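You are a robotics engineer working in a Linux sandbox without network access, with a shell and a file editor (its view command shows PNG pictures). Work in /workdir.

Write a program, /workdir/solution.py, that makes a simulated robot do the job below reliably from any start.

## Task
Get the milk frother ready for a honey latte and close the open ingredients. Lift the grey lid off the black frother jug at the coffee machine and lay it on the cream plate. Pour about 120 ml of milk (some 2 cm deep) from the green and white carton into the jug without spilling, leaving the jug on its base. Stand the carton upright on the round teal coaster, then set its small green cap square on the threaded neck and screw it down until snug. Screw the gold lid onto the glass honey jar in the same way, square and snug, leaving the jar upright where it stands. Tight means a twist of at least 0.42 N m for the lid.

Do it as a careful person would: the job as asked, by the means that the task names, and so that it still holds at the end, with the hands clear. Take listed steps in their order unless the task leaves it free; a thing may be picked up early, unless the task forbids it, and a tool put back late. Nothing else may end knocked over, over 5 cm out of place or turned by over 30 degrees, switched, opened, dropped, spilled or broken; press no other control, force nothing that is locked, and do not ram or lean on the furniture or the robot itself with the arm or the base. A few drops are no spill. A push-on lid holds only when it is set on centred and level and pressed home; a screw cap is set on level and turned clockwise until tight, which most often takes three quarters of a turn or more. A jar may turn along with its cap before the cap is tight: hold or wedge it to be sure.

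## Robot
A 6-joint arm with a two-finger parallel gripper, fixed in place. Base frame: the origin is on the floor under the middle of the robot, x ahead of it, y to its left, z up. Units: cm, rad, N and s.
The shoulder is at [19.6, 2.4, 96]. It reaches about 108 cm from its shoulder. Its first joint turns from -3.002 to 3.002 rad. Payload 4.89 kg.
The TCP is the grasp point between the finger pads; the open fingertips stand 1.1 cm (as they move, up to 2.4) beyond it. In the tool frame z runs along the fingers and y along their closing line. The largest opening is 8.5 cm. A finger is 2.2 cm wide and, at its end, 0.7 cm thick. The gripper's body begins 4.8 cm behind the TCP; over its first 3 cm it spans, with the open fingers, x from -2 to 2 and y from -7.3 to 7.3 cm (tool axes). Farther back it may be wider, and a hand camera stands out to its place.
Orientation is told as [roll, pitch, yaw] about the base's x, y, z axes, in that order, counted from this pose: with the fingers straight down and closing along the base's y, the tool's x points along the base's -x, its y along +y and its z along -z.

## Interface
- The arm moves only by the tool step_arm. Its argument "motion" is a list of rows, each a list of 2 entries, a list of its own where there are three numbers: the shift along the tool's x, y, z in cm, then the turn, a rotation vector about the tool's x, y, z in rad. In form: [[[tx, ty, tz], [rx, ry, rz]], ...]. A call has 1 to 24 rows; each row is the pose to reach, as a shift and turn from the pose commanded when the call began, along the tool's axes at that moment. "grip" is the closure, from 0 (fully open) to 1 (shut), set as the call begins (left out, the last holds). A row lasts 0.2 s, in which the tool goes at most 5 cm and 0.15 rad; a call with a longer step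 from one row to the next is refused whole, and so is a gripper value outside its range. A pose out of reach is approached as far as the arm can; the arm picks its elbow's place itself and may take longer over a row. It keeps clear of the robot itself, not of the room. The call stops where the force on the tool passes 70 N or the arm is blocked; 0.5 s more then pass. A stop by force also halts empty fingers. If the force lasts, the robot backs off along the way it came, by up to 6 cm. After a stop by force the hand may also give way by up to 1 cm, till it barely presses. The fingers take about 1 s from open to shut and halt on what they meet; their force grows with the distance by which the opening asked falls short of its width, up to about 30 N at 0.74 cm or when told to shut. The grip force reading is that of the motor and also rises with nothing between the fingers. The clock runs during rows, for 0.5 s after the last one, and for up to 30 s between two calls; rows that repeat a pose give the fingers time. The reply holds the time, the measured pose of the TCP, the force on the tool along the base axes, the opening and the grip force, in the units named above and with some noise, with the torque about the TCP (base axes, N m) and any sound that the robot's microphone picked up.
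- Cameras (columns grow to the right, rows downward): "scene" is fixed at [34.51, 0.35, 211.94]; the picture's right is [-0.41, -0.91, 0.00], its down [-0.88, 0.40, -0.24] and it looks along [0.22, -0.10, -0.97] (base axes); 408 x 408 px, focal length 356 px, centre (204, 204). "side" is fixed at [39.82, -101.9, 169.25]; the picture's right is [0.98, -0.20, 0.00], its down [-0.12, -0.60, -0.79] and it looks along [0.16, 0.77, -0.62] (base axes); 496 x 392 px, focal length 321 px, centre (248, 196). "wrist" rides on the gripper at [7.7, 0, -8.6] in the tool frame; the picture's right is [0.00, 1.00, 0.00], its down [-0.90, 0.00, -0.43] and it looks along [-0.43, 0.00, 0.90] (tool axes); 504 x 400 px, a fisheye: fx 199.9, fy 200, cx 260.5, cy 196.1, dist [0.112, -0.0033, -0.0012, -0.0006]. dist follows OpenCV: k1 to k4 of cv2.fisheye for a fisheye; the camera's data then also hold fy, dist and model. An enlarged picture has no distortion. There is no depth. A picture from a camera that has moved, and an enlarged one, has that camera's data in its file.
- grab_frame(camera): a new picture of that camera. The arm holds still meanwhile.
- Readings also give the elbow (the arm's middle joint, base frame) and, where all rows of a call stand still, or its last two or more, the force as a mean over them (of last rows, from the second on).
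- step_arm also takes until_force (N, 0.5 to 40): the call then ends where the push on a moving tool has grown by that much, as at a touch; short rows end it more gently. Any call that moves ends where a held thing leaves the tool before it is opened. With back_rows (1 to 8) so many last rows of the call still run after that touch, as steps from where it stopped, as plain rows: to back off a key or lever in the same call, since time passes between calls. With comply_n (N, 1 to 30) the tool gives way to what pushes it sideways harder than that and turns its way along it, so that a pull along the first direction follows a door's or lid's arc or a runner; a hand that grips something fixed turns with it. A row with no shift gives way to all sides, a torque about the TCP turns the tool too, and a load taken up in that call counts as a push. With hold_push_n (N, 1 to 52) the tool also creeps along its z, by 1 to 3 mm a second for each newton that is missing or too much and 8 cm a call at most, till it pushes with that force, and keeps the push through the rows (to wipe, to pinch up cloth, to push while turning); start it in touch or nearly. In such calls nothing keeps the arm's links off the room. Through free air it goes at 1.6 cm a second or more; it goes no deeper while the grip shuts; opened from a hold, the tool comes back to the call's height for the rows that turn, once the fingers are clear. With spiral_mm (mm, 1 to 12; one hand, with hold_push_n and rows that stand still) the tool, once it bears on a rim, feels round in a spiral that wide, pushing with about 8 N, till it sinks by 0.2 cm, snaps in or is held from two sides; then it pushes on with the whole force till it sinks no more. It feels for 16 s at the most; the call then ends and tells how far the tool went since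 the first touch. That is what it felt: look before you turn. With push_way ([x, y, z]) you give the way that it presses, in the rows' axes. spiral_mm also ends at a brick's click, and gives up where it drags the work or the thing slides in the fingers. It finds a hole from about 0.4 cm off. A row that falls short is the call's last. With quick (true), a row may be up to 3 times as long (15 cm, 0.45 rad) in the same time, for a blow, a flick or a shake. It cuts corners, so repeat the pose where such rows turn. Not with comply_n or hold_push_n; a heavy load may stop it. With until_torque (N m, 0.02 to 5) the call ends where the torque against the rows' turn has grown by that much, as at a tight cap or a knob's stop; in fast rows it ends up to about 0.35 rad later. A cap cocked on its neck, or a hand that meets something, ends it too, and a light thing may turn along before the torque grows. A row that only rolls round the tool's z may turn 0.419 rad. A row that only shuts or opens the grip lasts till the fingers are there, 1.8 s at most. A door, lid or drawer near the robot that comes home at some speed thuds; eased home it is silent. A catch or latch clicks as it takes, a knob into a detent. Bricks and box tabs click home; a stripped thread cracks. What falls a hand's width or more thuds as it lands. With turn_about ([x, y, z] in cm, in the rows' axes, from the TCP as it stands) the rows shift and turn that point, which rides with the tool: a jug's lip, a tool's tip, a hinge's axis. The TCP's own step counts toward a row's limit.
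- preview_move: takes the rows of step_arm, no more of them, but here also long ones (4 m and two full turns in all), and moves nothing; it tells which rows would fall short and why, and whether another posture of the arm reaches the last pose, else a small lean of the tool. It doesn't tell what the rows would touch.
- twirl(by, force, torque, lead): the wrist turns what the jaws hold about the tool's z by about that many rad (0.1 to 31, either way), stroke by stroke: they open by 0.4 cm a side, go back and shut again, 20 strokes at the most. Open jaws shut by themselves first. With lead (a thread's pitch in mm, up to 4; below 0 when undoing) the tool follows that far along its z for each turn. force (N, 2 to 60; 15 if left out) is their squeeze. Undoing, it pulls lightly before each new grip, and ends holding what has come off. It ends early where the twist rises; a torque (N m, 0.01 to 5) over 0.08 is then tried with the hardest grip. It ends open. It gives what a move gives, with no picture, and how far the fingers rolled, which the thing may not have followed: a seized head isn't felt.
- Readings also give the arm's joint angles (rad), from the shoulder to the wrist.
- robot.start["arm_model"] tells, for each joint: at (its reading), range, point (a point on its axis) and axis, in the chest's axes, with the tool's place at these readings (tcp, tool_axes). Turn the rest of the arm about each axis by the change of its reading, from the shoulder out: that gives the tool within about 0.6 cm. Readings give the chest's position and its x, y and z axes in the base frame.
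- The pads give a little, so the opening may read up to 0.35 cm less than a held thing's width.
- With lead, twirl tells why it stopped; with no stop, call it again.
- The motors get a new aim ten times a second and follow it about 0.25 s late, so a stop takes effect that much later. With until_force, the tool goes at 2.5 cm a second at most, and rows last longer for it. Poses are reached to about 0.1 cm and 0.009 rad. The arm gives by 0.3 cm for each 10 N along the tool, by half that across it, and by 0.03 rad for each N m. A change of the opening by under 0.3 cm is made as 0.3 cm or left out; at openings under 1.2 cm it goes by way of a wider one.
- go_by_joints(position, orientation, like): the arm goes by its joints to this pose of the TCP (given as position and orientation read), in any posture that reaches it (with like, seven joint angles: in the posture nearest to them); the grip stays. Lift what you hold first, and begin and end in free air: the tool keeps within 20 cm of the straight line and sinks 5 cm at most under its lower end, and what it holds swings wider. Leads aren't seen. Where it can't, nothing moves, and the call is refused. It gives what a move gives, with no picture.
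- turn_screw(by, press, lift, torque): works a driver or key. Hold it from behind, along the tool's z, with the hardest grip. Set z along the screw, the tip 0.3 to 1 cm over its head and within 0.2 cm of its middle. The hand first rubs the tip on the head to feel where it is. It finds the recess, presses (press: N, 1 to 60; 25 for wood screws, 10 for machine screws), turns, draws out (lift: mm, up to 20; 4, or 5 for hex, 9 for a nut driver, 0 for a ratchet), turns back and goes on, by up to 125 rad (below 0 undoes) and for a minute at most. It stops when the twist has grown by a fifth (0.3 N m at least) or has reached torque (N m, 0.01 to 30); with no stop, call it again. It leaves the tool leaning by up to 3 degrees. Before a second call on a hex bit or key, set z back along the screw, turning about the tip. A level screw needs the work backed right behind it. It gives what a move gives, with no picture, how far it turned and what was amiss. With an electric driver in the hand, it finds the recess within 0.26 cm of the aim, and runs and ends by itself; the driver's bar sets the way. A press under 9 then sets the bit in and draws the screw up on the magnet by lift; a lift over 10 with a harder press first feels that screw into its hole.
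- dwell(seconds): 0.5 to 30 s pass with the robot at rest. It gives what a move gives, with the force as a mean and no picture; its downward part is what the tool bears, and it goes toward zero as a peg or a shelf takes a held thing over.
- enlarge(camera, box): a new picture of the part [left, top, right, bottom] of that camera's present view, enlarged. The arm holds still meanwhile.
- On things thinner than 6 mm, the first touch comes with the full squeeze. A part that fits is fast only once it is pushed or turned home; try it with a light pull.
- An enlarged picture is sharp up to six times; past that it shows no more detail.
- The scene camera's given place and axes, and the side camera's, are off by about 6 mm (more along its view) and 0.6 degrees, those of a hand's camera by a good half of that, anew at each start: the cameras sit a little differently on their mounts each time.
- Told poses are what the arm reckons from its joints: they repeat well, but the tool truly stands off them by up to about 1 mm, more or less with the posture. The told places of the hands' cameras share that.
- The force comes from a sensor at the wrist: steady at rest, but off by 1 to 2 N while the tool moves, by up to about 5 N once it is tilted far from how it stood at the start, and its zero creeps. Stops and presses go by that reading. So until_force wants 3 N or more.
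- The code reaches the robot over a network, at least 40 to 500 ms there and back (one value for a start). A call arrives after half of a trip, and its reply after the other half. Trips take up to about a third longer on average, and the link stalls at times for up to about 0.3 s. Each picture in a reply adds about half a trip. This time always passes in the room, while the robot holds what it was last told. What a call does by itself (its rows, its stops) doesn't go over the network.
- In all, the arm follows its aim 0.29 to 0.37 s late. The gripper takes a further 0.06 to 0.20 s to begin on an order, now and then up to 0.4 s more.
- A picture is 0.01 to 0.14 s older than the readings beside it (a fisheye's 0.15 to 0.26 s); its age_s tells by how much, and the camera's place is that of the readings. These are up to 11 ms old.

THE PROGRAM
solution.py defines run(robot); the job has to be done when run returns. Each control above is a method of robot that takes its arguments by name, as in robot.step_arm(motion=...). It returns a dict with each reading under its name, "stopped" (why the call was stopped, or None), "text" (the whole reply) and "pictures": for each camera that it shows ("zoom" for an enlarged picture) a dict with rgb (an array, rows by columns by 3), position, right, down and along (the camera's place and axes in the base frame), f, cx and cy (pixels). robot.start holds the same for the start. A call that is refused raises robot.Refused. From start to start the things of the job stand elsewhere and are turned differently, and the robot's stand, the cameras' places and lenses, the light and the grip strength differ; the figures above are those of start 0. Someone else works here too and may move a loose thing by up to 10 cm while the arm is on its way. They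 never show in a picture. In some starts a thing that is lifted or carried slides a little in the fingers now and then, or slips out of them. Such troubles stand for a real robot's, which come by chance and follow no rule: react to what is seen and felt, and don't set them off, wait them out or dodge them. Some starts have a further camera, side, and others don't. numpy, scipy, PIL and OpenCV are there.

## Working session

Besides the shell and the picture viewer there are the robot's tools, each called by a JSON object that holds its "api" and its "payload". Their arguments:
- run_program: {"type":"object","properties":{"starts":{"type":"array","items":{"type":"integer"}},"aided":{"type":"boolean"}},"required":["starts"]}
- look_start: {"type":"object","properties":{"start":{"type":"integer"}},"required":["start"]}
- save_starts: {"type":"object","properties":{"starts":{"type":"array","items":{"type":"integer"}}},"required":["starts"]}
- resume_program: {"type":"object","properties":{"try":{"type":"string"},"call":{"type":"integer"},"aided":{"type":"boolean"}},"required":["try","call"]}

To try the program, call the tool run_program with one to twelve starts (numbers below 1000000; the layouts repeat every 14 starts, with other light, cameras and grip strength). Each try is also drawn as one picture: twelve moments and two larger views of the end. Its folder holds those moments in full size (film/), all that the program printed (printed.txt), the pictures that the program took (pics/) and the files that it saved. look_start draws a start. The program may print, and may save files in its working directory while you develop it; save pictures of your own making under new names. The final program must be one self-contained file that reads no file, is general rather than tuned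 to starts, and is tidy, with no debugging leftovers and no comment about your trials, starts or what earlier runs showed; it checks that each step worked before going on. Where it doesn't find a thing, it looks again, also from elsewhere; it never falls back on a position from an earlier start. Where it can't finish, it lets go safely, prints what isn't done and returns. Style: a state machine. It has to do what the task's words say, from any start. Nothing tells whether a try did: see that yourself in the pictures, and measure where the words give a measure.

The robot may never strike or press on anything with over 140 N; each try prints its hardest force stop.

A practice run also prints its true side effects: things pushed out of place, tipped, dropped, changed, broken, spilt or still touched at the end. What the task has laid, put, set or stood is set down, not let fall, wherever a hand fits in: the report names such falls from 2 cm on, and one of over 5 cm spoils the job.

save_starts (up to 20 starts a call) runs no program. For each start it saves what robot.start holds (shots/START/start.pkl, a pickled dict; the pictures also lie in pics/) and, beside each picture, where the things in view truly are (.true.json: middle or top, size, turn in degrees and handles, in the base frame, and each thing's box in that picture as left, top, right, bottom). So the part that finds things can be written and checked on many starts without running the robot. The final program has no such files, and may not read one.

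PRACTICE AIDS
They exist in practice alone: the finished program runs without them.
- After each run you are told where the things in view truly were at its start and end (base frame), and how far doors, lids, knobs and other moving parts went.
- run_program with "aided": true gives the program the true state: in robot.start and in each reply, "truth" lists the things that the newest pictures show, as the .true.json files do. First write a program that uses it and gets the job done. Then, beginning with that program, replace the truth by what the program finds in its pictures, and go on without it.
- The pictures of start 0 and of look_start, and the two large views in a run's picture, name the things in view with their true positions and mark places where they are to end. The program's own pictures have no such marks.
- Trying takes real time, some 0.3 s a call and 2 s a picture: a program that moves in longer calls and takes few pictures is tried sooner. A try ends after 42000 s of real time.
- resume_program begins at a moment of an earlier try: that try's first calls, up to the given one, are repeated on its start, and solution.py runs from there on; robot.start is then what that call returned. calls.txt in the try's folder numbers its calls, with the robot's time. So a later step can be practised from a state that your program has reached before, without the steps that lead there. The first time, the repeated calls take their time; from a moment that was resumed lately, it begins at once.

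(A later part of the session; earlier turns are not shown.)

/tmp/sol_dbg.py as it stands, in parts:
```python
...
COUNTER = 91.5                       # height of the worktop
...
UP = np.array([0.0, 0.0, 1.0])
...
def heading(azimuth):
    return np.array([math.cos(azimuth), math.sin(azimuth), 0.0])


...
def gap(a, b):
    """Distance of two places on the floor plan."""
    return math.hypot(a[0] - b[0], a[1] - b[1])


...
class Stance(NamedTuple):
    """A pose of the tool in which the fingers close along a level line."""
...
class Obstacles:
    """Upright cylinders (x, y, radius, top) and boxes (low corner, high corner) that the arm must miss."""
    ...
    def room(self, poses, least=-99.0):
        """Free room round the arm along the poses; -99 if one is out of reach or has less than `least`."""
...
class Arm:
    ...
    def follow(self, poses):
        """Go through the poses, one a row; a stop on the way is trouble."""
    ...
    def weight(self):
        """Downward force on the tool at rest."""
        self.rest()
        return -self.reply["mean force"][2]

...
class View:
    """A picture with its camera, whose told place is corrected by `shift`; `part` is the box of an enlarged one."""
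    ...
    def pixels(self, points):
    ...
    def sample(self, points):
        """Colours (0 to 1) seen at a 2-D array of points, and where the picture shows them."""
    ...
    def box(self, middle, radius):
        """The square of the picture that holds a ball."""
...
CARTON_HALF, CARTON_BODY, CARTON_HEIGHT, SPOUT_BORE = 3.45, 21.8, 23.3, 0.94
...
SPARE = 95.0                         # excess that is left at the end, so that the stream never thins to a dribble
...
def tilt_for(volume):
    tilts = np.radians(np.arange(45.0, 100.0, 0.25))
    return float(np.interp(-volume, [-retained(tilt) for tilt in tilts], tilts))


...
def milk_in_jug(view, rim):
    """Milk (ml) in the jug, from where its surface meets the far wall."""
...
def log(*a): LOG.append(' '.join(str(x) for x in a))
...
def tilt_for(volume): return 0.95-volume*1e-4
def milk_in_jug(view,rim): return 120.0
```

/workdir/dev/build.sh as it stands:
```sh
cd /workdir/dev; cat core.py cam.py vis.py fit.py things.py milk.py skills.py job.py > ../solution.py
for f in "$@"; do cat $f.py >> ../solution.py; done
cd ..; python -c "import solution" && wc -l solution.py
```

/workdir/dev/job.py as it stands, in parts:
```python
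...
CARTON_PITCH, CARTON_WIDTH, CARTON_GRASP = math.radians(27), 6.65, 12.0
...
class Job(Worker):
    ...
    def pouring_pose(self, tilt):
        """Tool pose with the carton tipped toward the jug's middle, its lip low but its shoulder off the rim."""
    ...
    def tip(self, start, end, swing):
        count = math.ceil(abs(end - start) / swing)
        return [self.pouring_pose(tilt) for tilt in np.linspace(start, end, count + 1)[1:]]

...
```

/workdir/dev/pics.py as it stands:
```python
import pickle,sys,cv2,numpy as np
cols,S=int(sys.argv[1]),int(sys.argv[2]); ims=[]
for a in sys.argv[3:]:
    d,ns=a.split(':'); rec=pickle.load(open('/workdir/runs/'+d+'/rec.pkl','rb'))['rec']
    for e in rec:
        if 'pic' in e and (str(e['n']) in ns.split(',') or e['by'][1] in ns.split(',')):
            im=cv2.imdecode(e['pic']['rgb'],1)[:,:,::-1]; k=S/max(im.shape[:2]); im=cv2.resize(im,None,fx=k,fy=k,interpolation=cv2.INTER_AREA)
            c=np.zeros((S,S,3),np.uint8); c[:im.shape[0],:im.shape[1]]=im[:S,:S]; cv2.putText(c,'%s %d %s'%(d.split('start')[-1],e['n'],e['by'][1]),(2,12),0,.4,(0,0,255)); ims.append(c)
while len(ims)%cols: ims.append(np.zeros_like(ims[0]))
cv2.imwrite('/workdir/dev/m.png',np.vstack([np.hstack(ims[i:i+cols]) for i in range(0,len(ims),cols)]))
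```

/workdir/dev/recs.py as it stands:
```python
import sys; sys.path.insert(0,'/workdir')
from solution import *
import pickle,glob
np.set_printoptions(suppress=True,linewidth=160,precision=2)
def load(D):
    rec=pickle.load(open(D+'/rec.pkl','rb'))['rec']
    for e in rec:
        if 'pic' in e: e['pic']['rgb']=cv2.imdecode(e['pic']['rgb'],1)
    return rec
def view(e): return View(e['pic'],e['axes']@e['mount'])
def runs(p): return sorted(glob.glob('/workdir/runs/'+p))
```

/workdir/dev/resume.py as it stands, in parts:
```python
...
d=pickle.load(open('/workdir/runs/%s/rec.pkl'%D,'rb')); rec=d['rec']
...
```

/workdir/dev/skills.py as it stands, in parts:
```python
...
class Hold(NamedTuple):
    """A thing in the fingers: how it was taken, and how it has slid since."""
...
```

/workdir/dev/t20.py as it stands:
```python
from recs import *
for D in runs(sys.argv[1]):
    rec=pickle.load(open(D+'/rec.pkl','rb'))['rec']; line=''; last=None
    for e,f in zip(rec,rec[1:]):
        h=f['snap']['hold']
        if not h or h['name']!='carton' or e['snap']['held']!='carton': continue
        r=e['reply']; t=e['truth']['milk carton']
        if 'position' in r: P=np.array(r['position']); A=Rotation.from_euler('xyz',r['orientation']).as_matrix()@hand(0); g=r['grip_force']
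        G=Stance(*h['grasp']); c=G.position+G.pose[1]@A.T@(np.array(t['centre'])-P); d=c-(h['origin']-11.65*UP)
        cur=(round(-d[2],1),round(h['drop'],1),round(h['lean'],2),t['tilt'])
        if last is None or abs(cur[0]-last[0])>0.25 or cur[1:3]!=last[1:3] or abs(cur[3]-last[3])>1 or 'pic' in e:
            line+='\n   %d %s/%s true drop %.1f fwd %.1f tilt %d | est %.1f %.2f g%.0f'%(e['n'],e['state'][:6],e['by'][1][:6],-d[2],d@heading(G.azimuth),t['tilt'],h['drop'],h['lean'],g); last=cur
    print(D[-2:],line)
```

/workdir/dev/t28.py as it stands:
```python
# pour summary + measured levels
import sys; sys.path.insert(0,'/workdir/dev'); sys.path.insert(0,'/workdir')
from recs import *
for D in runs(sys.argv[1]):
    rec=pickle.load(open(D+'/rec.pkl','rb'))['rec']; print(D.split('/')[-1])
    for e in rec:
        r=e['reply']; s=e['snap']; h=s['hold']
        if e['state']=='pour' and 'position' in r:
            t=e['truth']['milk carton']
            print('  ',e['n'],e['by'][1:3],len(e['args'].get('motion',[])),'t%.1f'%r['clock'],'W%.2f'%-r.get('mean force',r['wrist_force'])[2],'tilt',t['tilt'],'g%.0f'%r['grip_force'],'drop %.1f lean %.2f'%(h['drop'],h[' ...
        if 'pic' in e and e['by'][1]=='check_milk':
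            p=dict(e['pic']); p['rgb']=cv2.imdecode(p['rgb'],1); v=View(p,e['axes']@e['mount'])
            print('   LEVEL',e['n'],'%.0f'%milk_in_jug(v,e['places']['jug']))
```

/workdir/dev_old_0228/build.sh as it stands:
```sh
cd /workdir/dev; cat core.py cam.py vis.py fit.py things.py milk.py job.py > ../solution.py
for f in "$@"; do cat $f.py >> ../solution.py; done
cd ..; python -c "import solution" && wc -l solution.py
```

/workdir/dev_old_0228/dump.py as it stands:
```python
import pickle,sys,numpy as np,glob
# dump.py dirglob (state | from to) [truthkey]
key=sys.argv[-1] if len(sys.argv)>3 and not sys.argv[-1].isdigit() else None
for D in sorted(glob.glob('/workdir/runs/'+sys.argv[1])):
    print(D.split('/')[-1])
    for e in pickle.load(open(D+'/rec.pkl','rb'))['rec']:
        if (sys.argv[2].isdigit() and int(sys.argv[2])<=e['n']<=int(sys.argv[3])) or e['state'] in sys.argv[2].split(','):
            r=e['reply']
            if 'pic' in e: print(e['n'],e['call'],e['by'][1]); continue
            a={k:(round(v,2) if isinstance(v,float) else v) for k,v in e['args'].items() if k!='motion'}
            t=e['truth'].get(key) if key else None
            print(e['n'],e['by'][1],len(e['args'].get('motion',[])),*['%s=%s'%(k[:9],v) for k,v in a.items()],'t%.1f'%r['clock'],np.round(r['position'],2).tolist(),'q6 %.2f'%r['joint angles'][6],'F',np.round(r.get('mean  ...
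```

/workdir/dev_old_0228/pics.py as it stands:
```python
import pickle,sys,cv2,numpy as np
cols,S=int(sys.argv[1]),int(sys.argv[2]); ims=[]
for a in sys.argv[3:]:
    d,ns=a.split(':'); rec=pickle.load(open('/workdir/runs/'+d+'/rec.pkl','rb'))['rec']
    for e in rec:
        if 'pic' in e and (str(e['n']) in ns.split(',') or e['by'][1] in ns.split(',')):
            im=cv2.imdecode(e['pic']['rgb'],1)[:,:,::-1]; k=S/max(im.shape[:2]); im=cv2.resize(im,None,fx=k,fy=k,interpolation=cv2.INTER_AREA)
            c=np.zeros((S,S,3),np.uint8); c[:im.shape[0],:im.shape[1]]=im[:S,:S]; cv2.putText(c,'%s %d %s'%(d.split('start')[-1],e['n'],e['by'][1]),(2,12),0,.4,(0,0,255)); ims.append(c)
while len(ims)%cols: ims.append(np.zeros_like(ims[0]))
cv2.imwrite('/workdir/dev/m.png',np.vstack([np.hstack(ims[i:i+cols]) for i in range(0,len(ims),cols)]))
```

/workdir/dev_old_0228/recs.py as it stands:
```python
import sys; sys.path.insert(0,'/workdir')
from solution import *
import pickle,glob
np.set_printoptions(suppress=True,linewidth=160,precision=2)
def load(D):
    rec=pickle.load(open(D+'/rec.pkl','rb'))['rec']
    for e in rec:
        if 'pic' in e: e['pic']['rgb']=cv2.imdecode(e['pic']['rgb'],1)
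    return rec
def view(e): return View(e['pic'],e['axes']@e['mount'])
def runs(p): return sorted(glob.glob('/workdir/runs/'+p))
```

```bash
cd /workdir
cd dev; python t20.py '023*' | grep -v "stand_\|spot\|measur" | cut -c1-90; python - <<'E'
from recs import *
for D in runs('023*'):
    last=None
    for e in pickle.load(open(D+'/rec.pkl','rb'))['rec']:
        t=e['truth'].get('frother jug')
        if t and (t['centre'],t['tilt'])!=last: print(D[-2:],e['n'],e['state'],e['by'][1],t['centre'],t['tilt']); last=(t['centre'],t['tilt'])
E
```

```text
47 
   60 take_c/shift true drop 0.0 fwd 0.0 tilt 0 | est 0.0 0.00 g16
   69 pour/repeat true drop 0.0 fwd 0.0 tilt 0 | est -0.1 0.00 g17
   71 pour/repeat true drop -0.0 fwd 0.0 tilt 0 | est 0.0 0.00 g17
   72 pour/pour true drop -0.1 fwd 0.1 tilt 75 | est 0.0 0.00 g18
   73 pour/repeat true drop -0.1 fwd 0.1 tilt 75 | est 0.1 0.00 g18
   74 pour/pour true drop -0.1 fwd 0.1 tilt 86 | est 0.1 0.00 g17
   77 pour/pour true drop -0.0 fwd 0.0 tilt 0 | est 0.1 0.00 g17
48 
   59 take_c/shift true drop 0.0 fwd 0.1 tilt 1 | est 0.0 0.00 g22
   68 pour/repeat true drop 0.0 fwd -0.0 tilt 1 | est 0.0 0.00 g22
   70 pour/repeat true drop -0.0 fwd -0.0 tilt 1 | est 0.0 0.00 g22
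   71 pour/pour true drop 0.7 fwd -0.1 tilt 76 | est 0.0 0.00 g22
   72 pour/repeat true drop 0.7 fwd -0.1 tilt 76 | est 0.7 0.00 g22
   73 pour/pour true drop 0.6 fwd -0.1 tilt 86 | est 0.7 0.00 g22
   76 pour/pour true drop 0.6 fwd -0.0 tilt 1 | est 0.7 0.00 g22
49 
   60 take_c/shift true drop 4.1 fwd 0.0 tilt 0 | est 0.0 0.00 g20
   69 pour/repeat true drop 4.1 fwd 0.1 tilt 0 | est 4.0 -0.01 g20
   112 take_c/shift true drop 0.0 fwd 0.1 tilt 0 | est 0.0 0.00 g19
   121 pour/repeat true drop 0.0 fwd 0.1 tilt 0 | est -0.1 0.00 g19
   123 pour/repeat true drop 0.0 fwd 0.0 tilt 0 | est 0.0 0.00 g19
   124 pour/pour true drop 0.0 fwd 0.1 tilt 68 | est 0.0 0.00 g20
   125 pour/repeat true drop 0.0 fwd 0.1 tilt 68 | est 0.1 0.00 g20
   126 pour/pour true drop 0.1 fwd 0.0 tilt 83 | est 0.1 0.00 g20
   129 pour/pour true drop -0.0 fwd -0.0 tilt 0 | est 0.1 0.00 g19
50 
   60 take_c/shift true drop -0.1 fwd -0.0 tilt 0 | est 0.0 0.00 g18
   69 pour/repeat true drop -0.0 fwd -0.1 tilt 1 | est 0.0 0.00 g18
   70 pour/go true drop 0.5 fwd -0.1 tilt 1 | est 0.0 0.00 g18
   71 pour/repeat true drop 0.5 fwd -0.1 tilt 1 | est 0.5 -0.01 g18
   72 pour/pour true drop 0.4 fwd -0.2 tilt 77 | est 0.5 -0.01 g18
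   73 pour/repeat true drop 0.4 fwd -0.1 tilt 77 | est 0.5 -0.01 g18
   74 pour/pour true drop 0.4 fwd -0.1 tilt 87 | est 0.5 -0.01 g19
   77 pour/pour true drop 0.5 fwd -0.1 tilt 0 | est 0.5 -0.01 g18
51 
   59 take_c/shift true drop 3.1 fwd 0.2 tilt 0 | est 0.0 0.00 g19
   68 pour/repeat true drop 3.1 fwd 0.1 tilt 0 | est 3.1 0.00 g20
   69 pour/go true drop 3.9 fwd 0.2 tilt 0 | est 3.1 0.00 g19
   70 pour/repeat true drop 3.9 fwd 0.1 tilt 0 | est 3.8 0.00 g19
   114 take_c/shift true drop 0.4 fwd 0.0 tilt 0 | est 0.0 0.00 g20
   123 pour/repeat true drop 0.3 fwd -0.0 tilt 0 | est 0.4 -0.01 g18
   124 pour/go true drop 1.6 fwd -0.1 tilt 2 | est 0.4 -0.01 g20
   125 pour/repeat true drop 1.6 fwd -0.1 tilt 2 | est 1.8 -0.04 g20
   126 pour/pour true drop 1.6 fwd -0.1 tilt 78 | est 1.8 -0.04 g20
   127 pour/repeat true drop 1.7 fwd -0.2 tilt 78 | est 1.8 -0.04 g20
   128 pour/pour true drop 1.6 fwd -0.1 tilt 88 | est 1.8 -0.04 g20
   131 pour/pour true drop 1.7 fwd -0.1 tilt 1 | est 1.8 -0.04 g19
   175 take_c/shift true drop 0.1 fwd 0.1 tilt 0 | est 0.0 0.00 g20
   184 pour/repeat true drop 0.0 fwd 0.1 tilt 1 | est 0.0 0.00 g20
   186 pour/repeat true drop 0.1 fwd 0.0 tilt 0 | est 0.0 0.00 g20
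   187 pour/pour true drop -0.0 fwd 0.1 tilt 83 | est 0.0 0.00 g20
   188 pour/repeat true drop -0.0 fwd 0.1 tilt 83 | est 0.0 0.00 g20
   189 pour/pour true drop -0.0 fwd 0.1 tilt 90 | est 0.0 0.00 g20
   190 pour/pour true drop 0.6 fwd 0.0 tilt 1 | est 0.0 0.00 g20
52 
   60 take_c/shift true drop 3.9 fwd 0.3 tilt 0 | est 0.0 0.00 g18
   69 pour/repeat true drop 3.9 fwd 0.3 tilt 0 | est 3.8 -0.02 g18
   115 take_c/shift true drop 0.0 fwd 0.0 tilt 0 | est 0.0 0.00 g22
   124 pour/repeat true drop -0.0 fwd 0.1 tilt 0 | est 0.0 0.00 g22
   125 pour/go true drop 0.3 fwd 0.0 tilt 0 | est 0.0 0.00 g22
   126 pour/repeat true drop 0.3 fwd 0.0 tilt 0 | est 0.2 0.00 g22
   127 pour/pour true drop 0.2 fwd -0.0 tilt 75 | est 0.2 0.00 g23
   128 pour/repeat true drop 0.2 fwd -0.0 tilt 75 | est 0.2 0.00 g23
   129 pour/pour true drop 0.3 fwd 0.1 tilt 86 | est 0.2 0.00 g23
   132 pour/pour true drop 0.3 fwd 0.0 tilt 0 | est 0.2 0.00 g22
   178 take_c/shift true drop -0.0 fwd 0.1 tilt 0 | est 0.0 0.00 g22
   187 pour/repeat true drop -0.0 fwd 0.0 tilt 0 | est 0.0 0.00 g22
   188 pour/go true drop 0.5 fwd 0.0 tilt 0 | est 0.0 0.00 g22
   189 pour/repeat true drop 0.5 fwd 0.0 tilt 0 | est 0.6 0.00 g22
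   190 pour/pour true drop 1.2 fwd 0.0 tilt 79 | est 0.6 0.00 g23
   191 pour/repeat true drop 1.2 fwd 0.0 tilt 79 | est 1.2 0.00 g23
   192 pour/pour true drop 1.3 fwd -0.0 tilt 86 | est 1.2 0.00 g23
   193 pour/pour true drop 1.4 fwd 0.0 tilt 0 | est 1.2 0.00 g22
47 1 find_things go [77.0, 24.2, 110.5] 0
47 25 take_jug_lid grip [77.0, 24.2, 110.6] 0
47 27 take_jug_lid shift [77.0, 24.2, 110.5] 0
48 1 find_things go [72.0, 19.2, 110.5] 0
48 25 take_jug_lid grip [72.0, 19.2, 110.6] 0
48 27 take_jug_lid shift [72.0, 19.2, 110.5] 0
49 1 find_things go [77.0, 24.2, 110.5] 0
49 25 take_jug_lid grip [77.0, 24.2, 110.6] 0
49 27 take_jug_lid shift [77.0, 24.3, 110.5] 0
50 1 find_things go [72.0, 19.2, 110.5] 0
51 1 find_things go [72.0, 19.2, 110.5] 0
51 126 pour pour [72.2, 19.4, 110.5] 0
52 1 find_things go [67.0, 19.2, 110.5] 0
```

```bash
cd /workdir/dev && cat > t29.py <<'E'
from recs import *
class J(Job):
    def __init__(s,drop,lean):
        s.places={'jug':np.array([72,19.2,116.8])}
        foot=np.array([56.,-20,COUNTER]); g=Stance(foot+CARTON_GRASP*UP-0.6*heading(0),0.0,CARTON_PITCH)
        s.hold=Hold('carton',6.6,g,foot+CARTON_HEIGHT*UP,None,drop,lean)
T=np.radians(np.arange(20,96,7.5)); print('tilt     ',np.degrees(T))
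for drop in (0,0.6,1.2,1.8,2.4,3.0):
    j=J(drop,-0.02*drop); ob=Obstacles([[72,19.2,4.55,116.8]],[],6.6,())
    print('drop',drop,np.array([ob.room([j.pouring_pose(t)]) for t in T]))
for v in (900,830,700,600,500,400,300): print(v,round(math.degrees(tilt_for(v)),1))
E
python t29.py; python dump.py 023_start51 124 131 'frother jug'; python pics.py 3 500 023_start51:125,127 023_start47:73
```

```text
tilt      [20.  27.5 35.  42.5 50.  57.5 65.  72.5 80.  87.5 95. ]
drop 0 [1.02 0.97 0.89 0.77 0.59 1.37 2.35 3.2  3.38 3.25 3.37]
drop 0.6 [0.82 0.7  0.56 0.38 0.15 0.88 1.81 2.64 3.23 3.03 3.1 ]
drop 1.2 [ 0.69  0.43  0.23 -0.   -0.28  0.39  1.28  2.08  2.77  2.86  2.86]
drop 1.8 [ 0.7   0.21 -0.1  -0.39 -0.71 -0.09  0.75  1.51  2.18  2.72  2.66]
drop 2.4 [ 0.85  0.15 -0.38 -0.76 -1.12 -0.56  0.23  0.95  1.6   2.14  2.5 ]
drop 3.0 [ 1.12  0.27 -0.45 -1.05 -1.52 -1.02 -0.29  0.4   1.02  1.55  1.99]
900 66.5
830 73.7
700 79.7
600 82.7
500 85.8
400 88.9
300 92.0
023_start51
124 go 20 t219.6 | 71.51 7.29 117.86 q-0.07 F -1.8 0.6 -7.3 T-0.10 w6.60 g20 d0.36   | 72.0 19.2 110.5 y0 t0
125 pic repeat
126 pour 16 t224.4 | 71.53 8.88 119.97 q-1.31 F -1.8 0.1 -7.9 T0.07 w6.63 g20 d1.80   | 72.2 19.4 110.5 y0 t0
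127 pic repeat
128 pour 2 t226.3 | 71.40 8.84 120.84 q-1.53 F -1.5 -0.2 -7.7 T0.08 w6.63 g20 d1.80   | 72.2 19.4 110.5 y0 t0
129 weight 2 t227.7 | 71.40 8.82 120.84 q-1.53 F -1.5 -0.1 -7.3 T0.04 w6.63 g19 d1.80   | 72.2 19.4 110.5 y0 t0
130 weight 2 t229.0 | 71.40 8.82 120.84 q-1.53 F -1.6 -0.1 -7.0 T0.06 w6.63 g20 d1.80   | 72.2 19.4 110.5 y0 t0
131 pour 19 t233.8 | 71.43 7.32 119.45 q-0.07 F -1.6 0.5 -5.8 T-0.11 w6.60 g19 d1.80   | 72.2 19.4 110.5 y0 t0
```

View /workdir/dev/m.png

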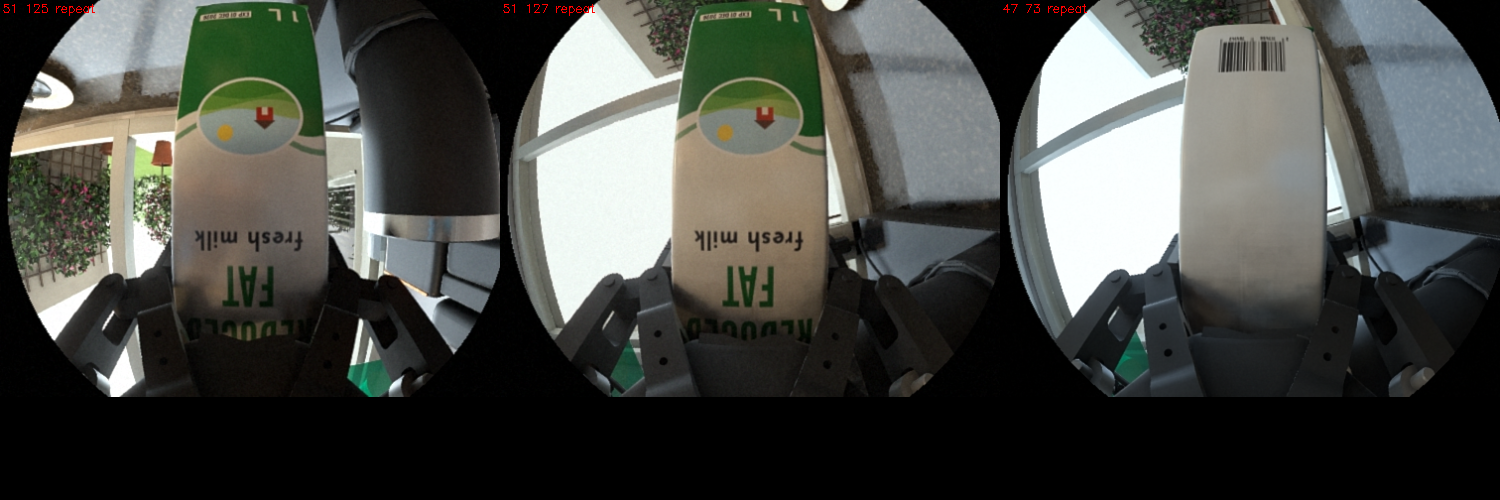

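```bash
cd /workdir/dev && python pics.py 5 380 023_start49:check_milk 023_start50:check_milk 023_start51:check_milk 023_start52:check_milk
```

```text
(no output)
```

View /workdir/dev/m.png

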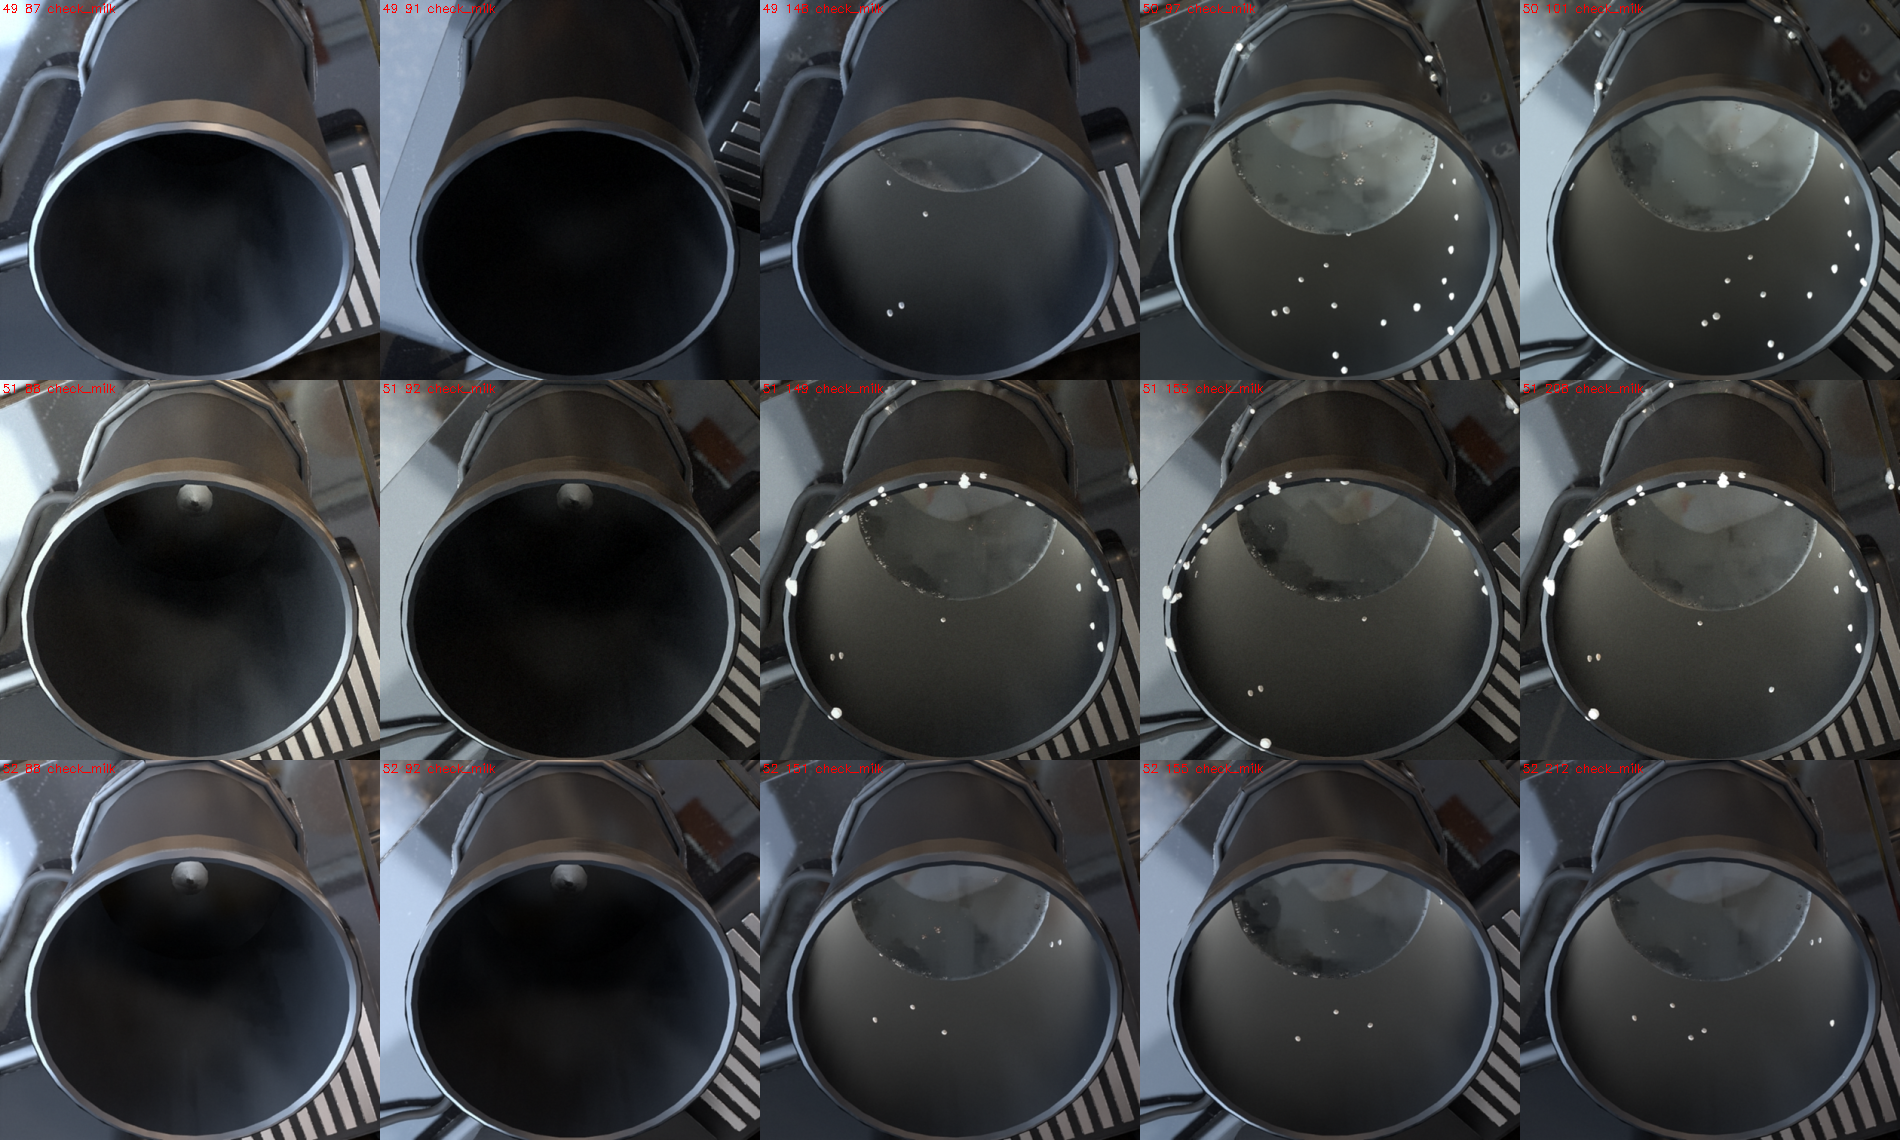

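```bash
cd /workdir && ls runs/023_start51/ runs/023_start51/film runs/014_start3 runs/014_start3/pics | head -90; cat runs/023_start51/printed.txt; cat dev/resume.py; python - <<'E'
import pickle
for s in (47,48,49,50,51,52):
    rec=pickle.load(open('/workdir/runs/023_start%d/rec.pkl'%s,'rb'))['rec']
    print(s,sorted({round(e['snap']['in_carton']) for e in rec if e['snap']['in_carton']}),[ (e['n'],e['reply'].get('sound')) for e in rec if e['reply'].get('sound')])
print(rec[130]['reply']['text']); print(rec[130]['truth']['frother jug'],rec[130]['truth']['milk carton'])
E
```

```text
runs/014_start3:
calls.txt
film.png
log.txt
printed.txt
rec.pkl
solution.py

runs/023_start51/:
calls.txt
film
film.png
log.txt
pics
printed.txt
rec.pkl
solution.py

runs/023_start51/film:
00_0s.png
01_27s.png
02_51s.png
03_83s.png
04_109s.png
05_144s.png
06_181s.png
07_234s.png
08_298s.png
09_396s.png
10_492s.png
11_579s.png
Done, with 140 ml in the jug.
S 21 carton 499 t 579
import pickle,sys,os,base64,numpy as np
D,n,snip=sys.argv[1],int(sys.argv[2]),sys.argv[3]
d=pickle.load(open('/workdir/runs/%s/rec.pkl'%D,'rb')); rec=d['rec']
pics=[e for e in rec if 'pic' in e and e['n']<=n]; snap=dict(places=pics[-1]['places'],mount=pics[-1]['mount'])
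mv=[e for e in rec if 'pic' not in e and e['n']<=n][-1]
if 'snap' in rec[n]: snap=rec[n]['snap']
w=[e for e in pics if e['call']=='grab_frame'][-1]; lens=dict(w['pic']); lens['rgb']=np.zeros((400,504,3),np.uint8)
import zlib
blob=base64.b64encode(zlib.compress(pickle.dumps((snap,lens,w['tcp'],w['axes'],mv['reply'])))).decode()
os.system('sh /workdir/dev/build.sh debug >/dev/null')
open('/workdir/solution.py','a').write('''
import base64,zlib
def run(robot):
    snap,lens,tcp,axes,reply=pickle.loads(zlib.decompress(base64.b64decode("%s")))
    spy=Spy(robot); spy.n=%d; spy.start=dict(reply,pictures={'wrist':lens}); job=Job(spy); spy.job=job; spy_on(job,spy)
    job.eyes.lens_pose=tcp,axes; job.eyes.mount=snap.pop('mount'); job.__dict__.update(snap)
    try: experiment(job,job.arm,spy)
    except Exception as e: log(traceback.format_exc()); print(traceback.format_exc()[-400:])
    save(job,spy)
'''%(blob,n)+open(snip).read())
47 [711] []
48 [692] []
49 [753, 800] []
50 [684] []
51 [499, 633, 649] []
52 [597, 697, 710] []
clock: 206.0
position: [66.4, 7.27, 120.7]
orientation: [-1.539, -0.063, 1.103]
wrist_force: [0.2, 0.1, -5.1]
mean force: [0.01, 0.12, -5.5]
torque: [0.22, 0.21, 0.04]
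width: 6.59
grip_force: 22.9
joint angles: [0.12, 0.253, 0.0, 2.032, 3.819, 2.157, -1.487]
elbow: [16.5, 1.99, 137.11]
joints allow a turn about the tool's z of: [4.538, -1.571]
chest position: [0.0, -0.0, 95.98]
chest axes: [[1.0, 0.0, -0.0001], [0.0, 1.0, 0.0], [0.0001, 0.0, 1.0]]
{'name': 'frother jug', 'centre': [67.0, 19.2, 110.5], 'size': [9.0, 9.0, 12.5], 'yaw': 0.0, 'tilt': 0, 'foot_top_z': [104.3, 116.8]} {'name': 'milk carton', 'centre': [67.1, 6.6, 120.7], 'size': [6.9, 6.9, 23.3], 'yaw': 97.0, 'tilt': 86, 'foot_top_z': [116.3, 125.0]}ls: cannot access 'runs/014_start3/pics': No such file or directory
```

```bash
cd /workdir && python - <<'E'
s=open('dev/resume.py').read()
s=s.replace("import zlib\n","""import zlib
h=snap.get('hold')
if h:
    p=dict([e for e in pics if e['n']==h['n']][0]['pic']); h['pic']=p
snap.pop('held',None)
""")
s=s.replace("job.eyes.mount=snap.pop('mount'); job.__dict__.update(snap)","""job.eyes.mount=snap.pop('mount'); h=snap.pop('hold'); job.__dict__.update(snap)
    if h:
        h['pic']['rgb']=cv2.imdecode(h['pic']['rgb'],1)
        job.hold=Hold(h['name'],h['opening'],Stance(*h['grasp']),h['origin'],View(h['pic'],h['shift'],h['part']),h['drop'],h['lean'])""")
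open('dev/resume.py','w').write(s)
E
cat > dev/x4.py <<'E'
def experiment(job,arm,robot):
    sc=View(robot._r.grab_frame(camera='scene')['pictures']['scene']); box=sc.box(job.places['jug'],9)
    def shot(n): 
        p=robot._r.enlarge(camera='scene',box=box)['pictures']['zoom']; cv2.imwrite('x%d.png'%n,p['rgb'][:,:,::-1])
    ready,steep=tilt_for(job.in_carton+90),tilt_for(job.in_carton-120-SPARE)
    shot(0)
    arm.follow(job.tip(ready,steep,0.1))
    for k in range(1,4): shot(k); print(arm.weight(),arm.clock)
    arm.follow(job.tip(steep,ready,0.13)); shot(4)
    arm.follow(job.tip(ready,0,0.09)); shot(5)
E
python dev/resume.py 023_start51 127 dev/x4.py; python -c "import solution"
```

```text
(no output)
```

{"api": "resume_program", "payload": {"try": "023_start51", "call": 127}}

```text
start 51: the program ran to its end; ended at 238 s after 13 calls; force stops 0; side effects: milk is still touched; picture: runs/024_start51/film.png
truly, at the start (base frame, cm): frother lid middle [72.0, 19.2, 118.0], turned 0.0 degrees; side plate middle [85.0, -38.1, 92.6], turned 43.0 degrees; milk carton middle [58.3, -15.9, 103.1], turned -106.0 degrees; frother jug middle [72.0, 19.2, 110.5], turned 0.0 degrees; coaster middle [45.3, -41.8, 91.9], turned -23.0 degrees; preserve jar middle [61.9, 3.4, 96.4], turned 85.0 degrees; coffee machine lid middle [73.1, 32.8, 128.4], turned to -0.0 degrees (shut 0.0, open 80.0)
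truly, at the end (base frame, cm): frother lid middle [85.0, -38.2, 93.8], turned -44.0 degrees; side plate middle [85.0, -38.1, 92.6], turned 43.0 degrees; milk carton middle [71.8, 7.4, 117.3], turned -90.0 degrees; frother jug middle [72.2, 19.4, 110.5], turned 0.0 degrees; coaster middle [45.3, -41.8, 91.9], turned -23.0 degrees; preserve jar middle [61.9, 3.4, 96.4], turned 85.0 degrees; milk frother base middle [72.0, 19.2, 102.0], turned -90.0 degrees; frother button middle [66.9, 19.2, 101.8], slid to -0.0 (shut 0.0, open 0.2); brew button middle [86.0, 28.7, 126.3], slid to -0.0 (shut 0.0, open 0.2); coffee machine lid middle [73.1, 32.9, 128.4], turned to -0.0 degrees (shut 0.0, open 80.0); pod coffee machine middle [82.3, 32.9, 112.8], turned -90.0 degrees; cup size dial middle [84.5, 32.9, 127.2], turned to 0.0 degrees (shut -50.0, open 50.0); milk frother base cord middle [90.3, 20.8, 99.8]; pod drawer stand middle [81.5, 26.6, 95.4], turned -90.0 degrees; pod drawer middle [77.7, 26.6, 93.3], slid to 0.01 (shut 0.0, open 24.0); coffee machine plug middle [68.5, 41.7, 123.5], turned 0.0 degrees
truly, parts that move: coffee machine lid turns from 0 (shut) to 80 (open) degrees: -0 at the start, -0 to -0 on the way, -0 at the end; brew button slides from 0 (shut) to 2 (open) mm: -0 at the start, -0 to -0 on the way, -0 at the end; cup size dial turns from -50 (shut) to 50 (open) degrees: -0 at the start, -0 to -0 on the way, 0 at the end; pod drawer slides from 0 (shut) to 240 (open) mm: 0.1 at the start, 0.1 to 0.1 on the way, 0.1 at the end; wash program dial turns from -90 (shut) to 45 (open) degrees: -90 at the start, -90 to -90 on the way, -90 at the end; frother button slides from 0 (shut) to 2 (open) mm: -0 at the start, -0 to -0 on the way, -0 at the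 end
7.43 228.6
7.07 230.2
6.81 231.9
S 21 carton 649 t 238
```

```bash
cd /workdir; ls runs/024_start51 runs/024_start51/pics; cat dev/tile.py; python dev/tile.py 3 600 runs/024_start51/x[0-5].png
```

```text
runs/024_start51:
calls.txt
film
film.png
log.txt
pics
printed.txt
rec.pkl
solution.py
x0.png
x1.png
x2.png
x3.png
x4.png
x5.png

runs/024_start51/pics:
156_wrist.json
156_wrist.png
157_scene.json
157_scene.png
158_zoom.json
158_zoom.png
160_zoom.json
160_zoom.png
162_zoom.json
162_zoom.png
164_zoom.json
164_zoom.png
167_zoom.json
167_zoom.png
170_zoom.json
170_zoom.png
import cv2,numpy as np,sys
# usage: tile.py cols size files...
cols=int(sys.argv[1]); S=int(sys.argv[2]); ims=[]
for f in sys.argv[3:]:
    im=cv2.imread(f)
    if im is None: continue
    k=S/max(im.shape[:2]); im=cv2.resize(im,None,fx=k,fy=k,interpolation=cv2.INTER_AREA if k<1 else cv2.INTER_CUBIC)
    c=np.zeros((S,S,3),np.uint8); c[:im.shape[0],:im.shape[1]]=im[:S,:S]
    p=f.split('/'); cv2.putText(c,(p[-3][:14]+' ' if len(p)>2 else '')+p[-1][:-4],(3,14),0,0.45,(0,0,255),1); ims.append(c)
while len(ims)%cols: ims.append(np.zeros_like(ims[0]))
cv2.imwrite('/workdir/dev/m.png',np.vstack([np.hstack(ims[i:i+cols]) for i in range(0,len(ims),cols)]))
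```

View /workdir/dev/m.png

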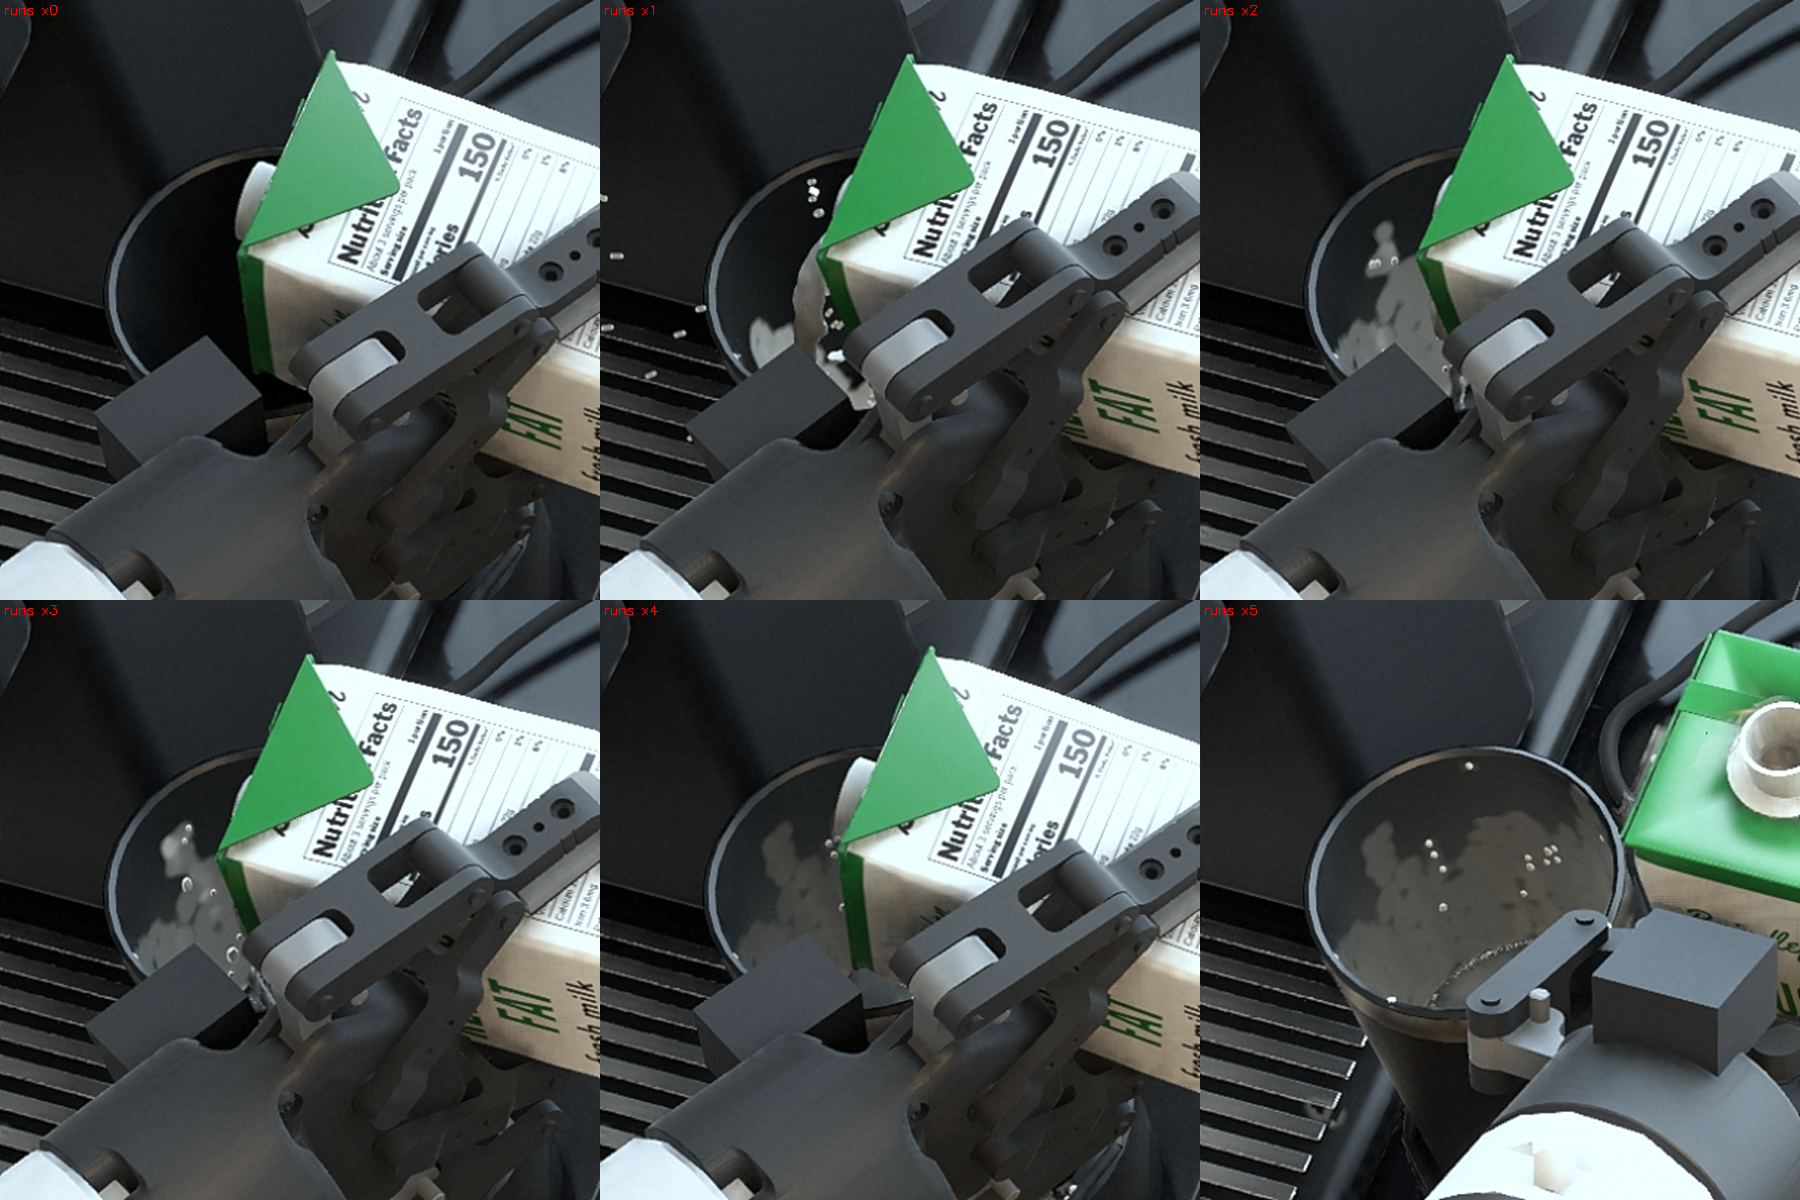

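```bash
cd /workdir/dev && cat > t30.py <<'E'
from recs import *
tiles=[]
for D in runs(sys.argv[1]):
    for e in load(D):
        if 'pic' in e and e['by'][1]=='check_milk':
            v=view(e); rim=e['places']['jug']; tr=np.array(e['truth']['frother jug']['centre'])
            away=math.atan2(*(rim-v.position)[1::-1]); sp=np.array([heading(away+a) for a in np.linspace(-1.5,1.5,121)])
            depths=np.arange(7.0,13.5,0.02); best=[]
            for r in np.arange(3.8,4.5,0.02):
                pts=rim+r*sp[:,None]-depths[:,None]*UP
                rgb,_=v.sample(pts)
                k=(rim[2]-v.position[2])/(pts[...,2]-v.position[2]); cross=v.position[:2]+(pts[...,:2]-v.position[:2])*k[...,None]
                vis=np.linalg.norm(cross-rim[:2],axis=2)<4.0
                ch=ndimage.gaussian_filter1d(0.5*np.log(rgb.mean(axis=2)+0.02),3,axis=1,order=1)
                s=(abs(ch)/(abs(ch)+0.01)*vis).sum(axis=0)
                best.append((s.max(),r,depths[s.argmax()]))
            s,r,d=max(best); print(D[-2:],e['n'],'rimerr',(rim-tr)[:2],'cam h %.1f off %.1f'%(v.position[2]-rim[2],gap(v.position,rim)),'r %.2f depth %.2f score %.0f'%(r,d,s),'| at 4.18: %.2f'%best[19][2],'reading %.0f'%milk_in_jug(v,rim))
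            if milk_in_jug(v,rim)==0:
                im=np.clip(v.rgb*6,0,1)**0.7; im=(im[:,:,::-1]*255).astype(np.uint8).copy()
                for dd,c in ((11.95,(0,0,255)),(12.5,(0,255,0))):
                    for p in v.pixels(rim+4.17*sp[::6]-dd*UP): cv2.circle(im,(int(p[0]),int(p[1])),1,c,-1)
                tiles.append(cv2.resize(im,(600,600)))
cv2.imwrite('m.png',np.hstack(tiles))
E
python t30.py '023*'
```

```text
47 97 rimerr [-0.04 -0.09] cam h 15.2 off 12.5 r 3.80 depth 9.30 score 49 | at 4.18: 9.84 reading 114
48 95 rimerr [ 0.13 -0.05] cam h 16.2 off 8.6 r 3.96 depth 9.44 score 62 | at 4.18: 9.84 reading 114
49 87 rimerr [-0.   -0.02] cam h 15.8 off 12.7 r 3.90 depth 11.66 score 33 | at 4.18: 12.14 reading 0
49 91 rimerr [ 0.02 -0.03] cam h 15.9 off 12.8 r 3.82 depth 7.74 score 38 | at 4.18: 8.56 reading 187
49 148 rimerr [ 0.03 -0.01] cam h 15.8 off 12.7 r 3.80 depth 9.26 score 47 | at 4.18: 9.88 reading 114
50 97 rimerr [0.1  0.02] cam h 15.7 off 8.8 r 3.94 depth 8.70 score 59 | at 4.18: 9.10 reading 153
50 101 rimerr [0.11 0.02] cam h 15.7 off 8.8 r 4.38 depth 9.60 score 50 | at 4.18: 9.34 reading 150
51 88 rimerr [-0.  -0.1] cam h 14.9 off 8.5 r 4.10 depth 12.20 score 58 | at 4.18: 12.38 reading 0
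51 92 rimerr [ 0.01 -0.13] cam h 15.0 off 8.5 r 4.00 depth 9.34 score 57 | at 4.18: 9.32 reading 140
51 149 rimerr [-0.   -0.15] cam h 14.8 off 8.7 r 3.94 depth 9.76 score 61 | at 4.18: 10.30 reading 92
51 153 rimerr [ 0.04 -0.13] cam h 14.9 off 8.5 r 4.10 depth 10.16 score 61 | at 4.18: 10.34 reading 91
51 208 rimerr [-0.01 -0.14] cam h 14.8 off 8.4 r 4.10 depth 9.24 score 68 | at 4.18: 9.44 reading 140
52 88 rimerr [ 0.03 -0.04] cam h 15.3 off 8.7 r 3.98 depth 11.62 score 57 | at 4.18: 12.14 reading 0
52 92 rimerr [ 0.01 -0.06] cam h 15.4 off 8.8 r 3.92 depth 11.48 score 43 | at 4.18: 12.10 reading 186
52 151 rimerr [ 0.05 -0.04] cam h 15.2 off 8.8 r 4.04 depth 9.78 score 61 | at 4.18: 10.30 reading 92
52 155 rimerr [ 0.06 -0.03] cam h 15.2 off 8.9 r 3.98 depth 9.86 score 56 | at 4.18: 10.40 reading 92
52 212 rimerr [ 0.04 -0.03] cam h 15.4 off 8.8 r 4.04 depth 9.50 score 60 | at 4.18: 10.04 reading 119
```

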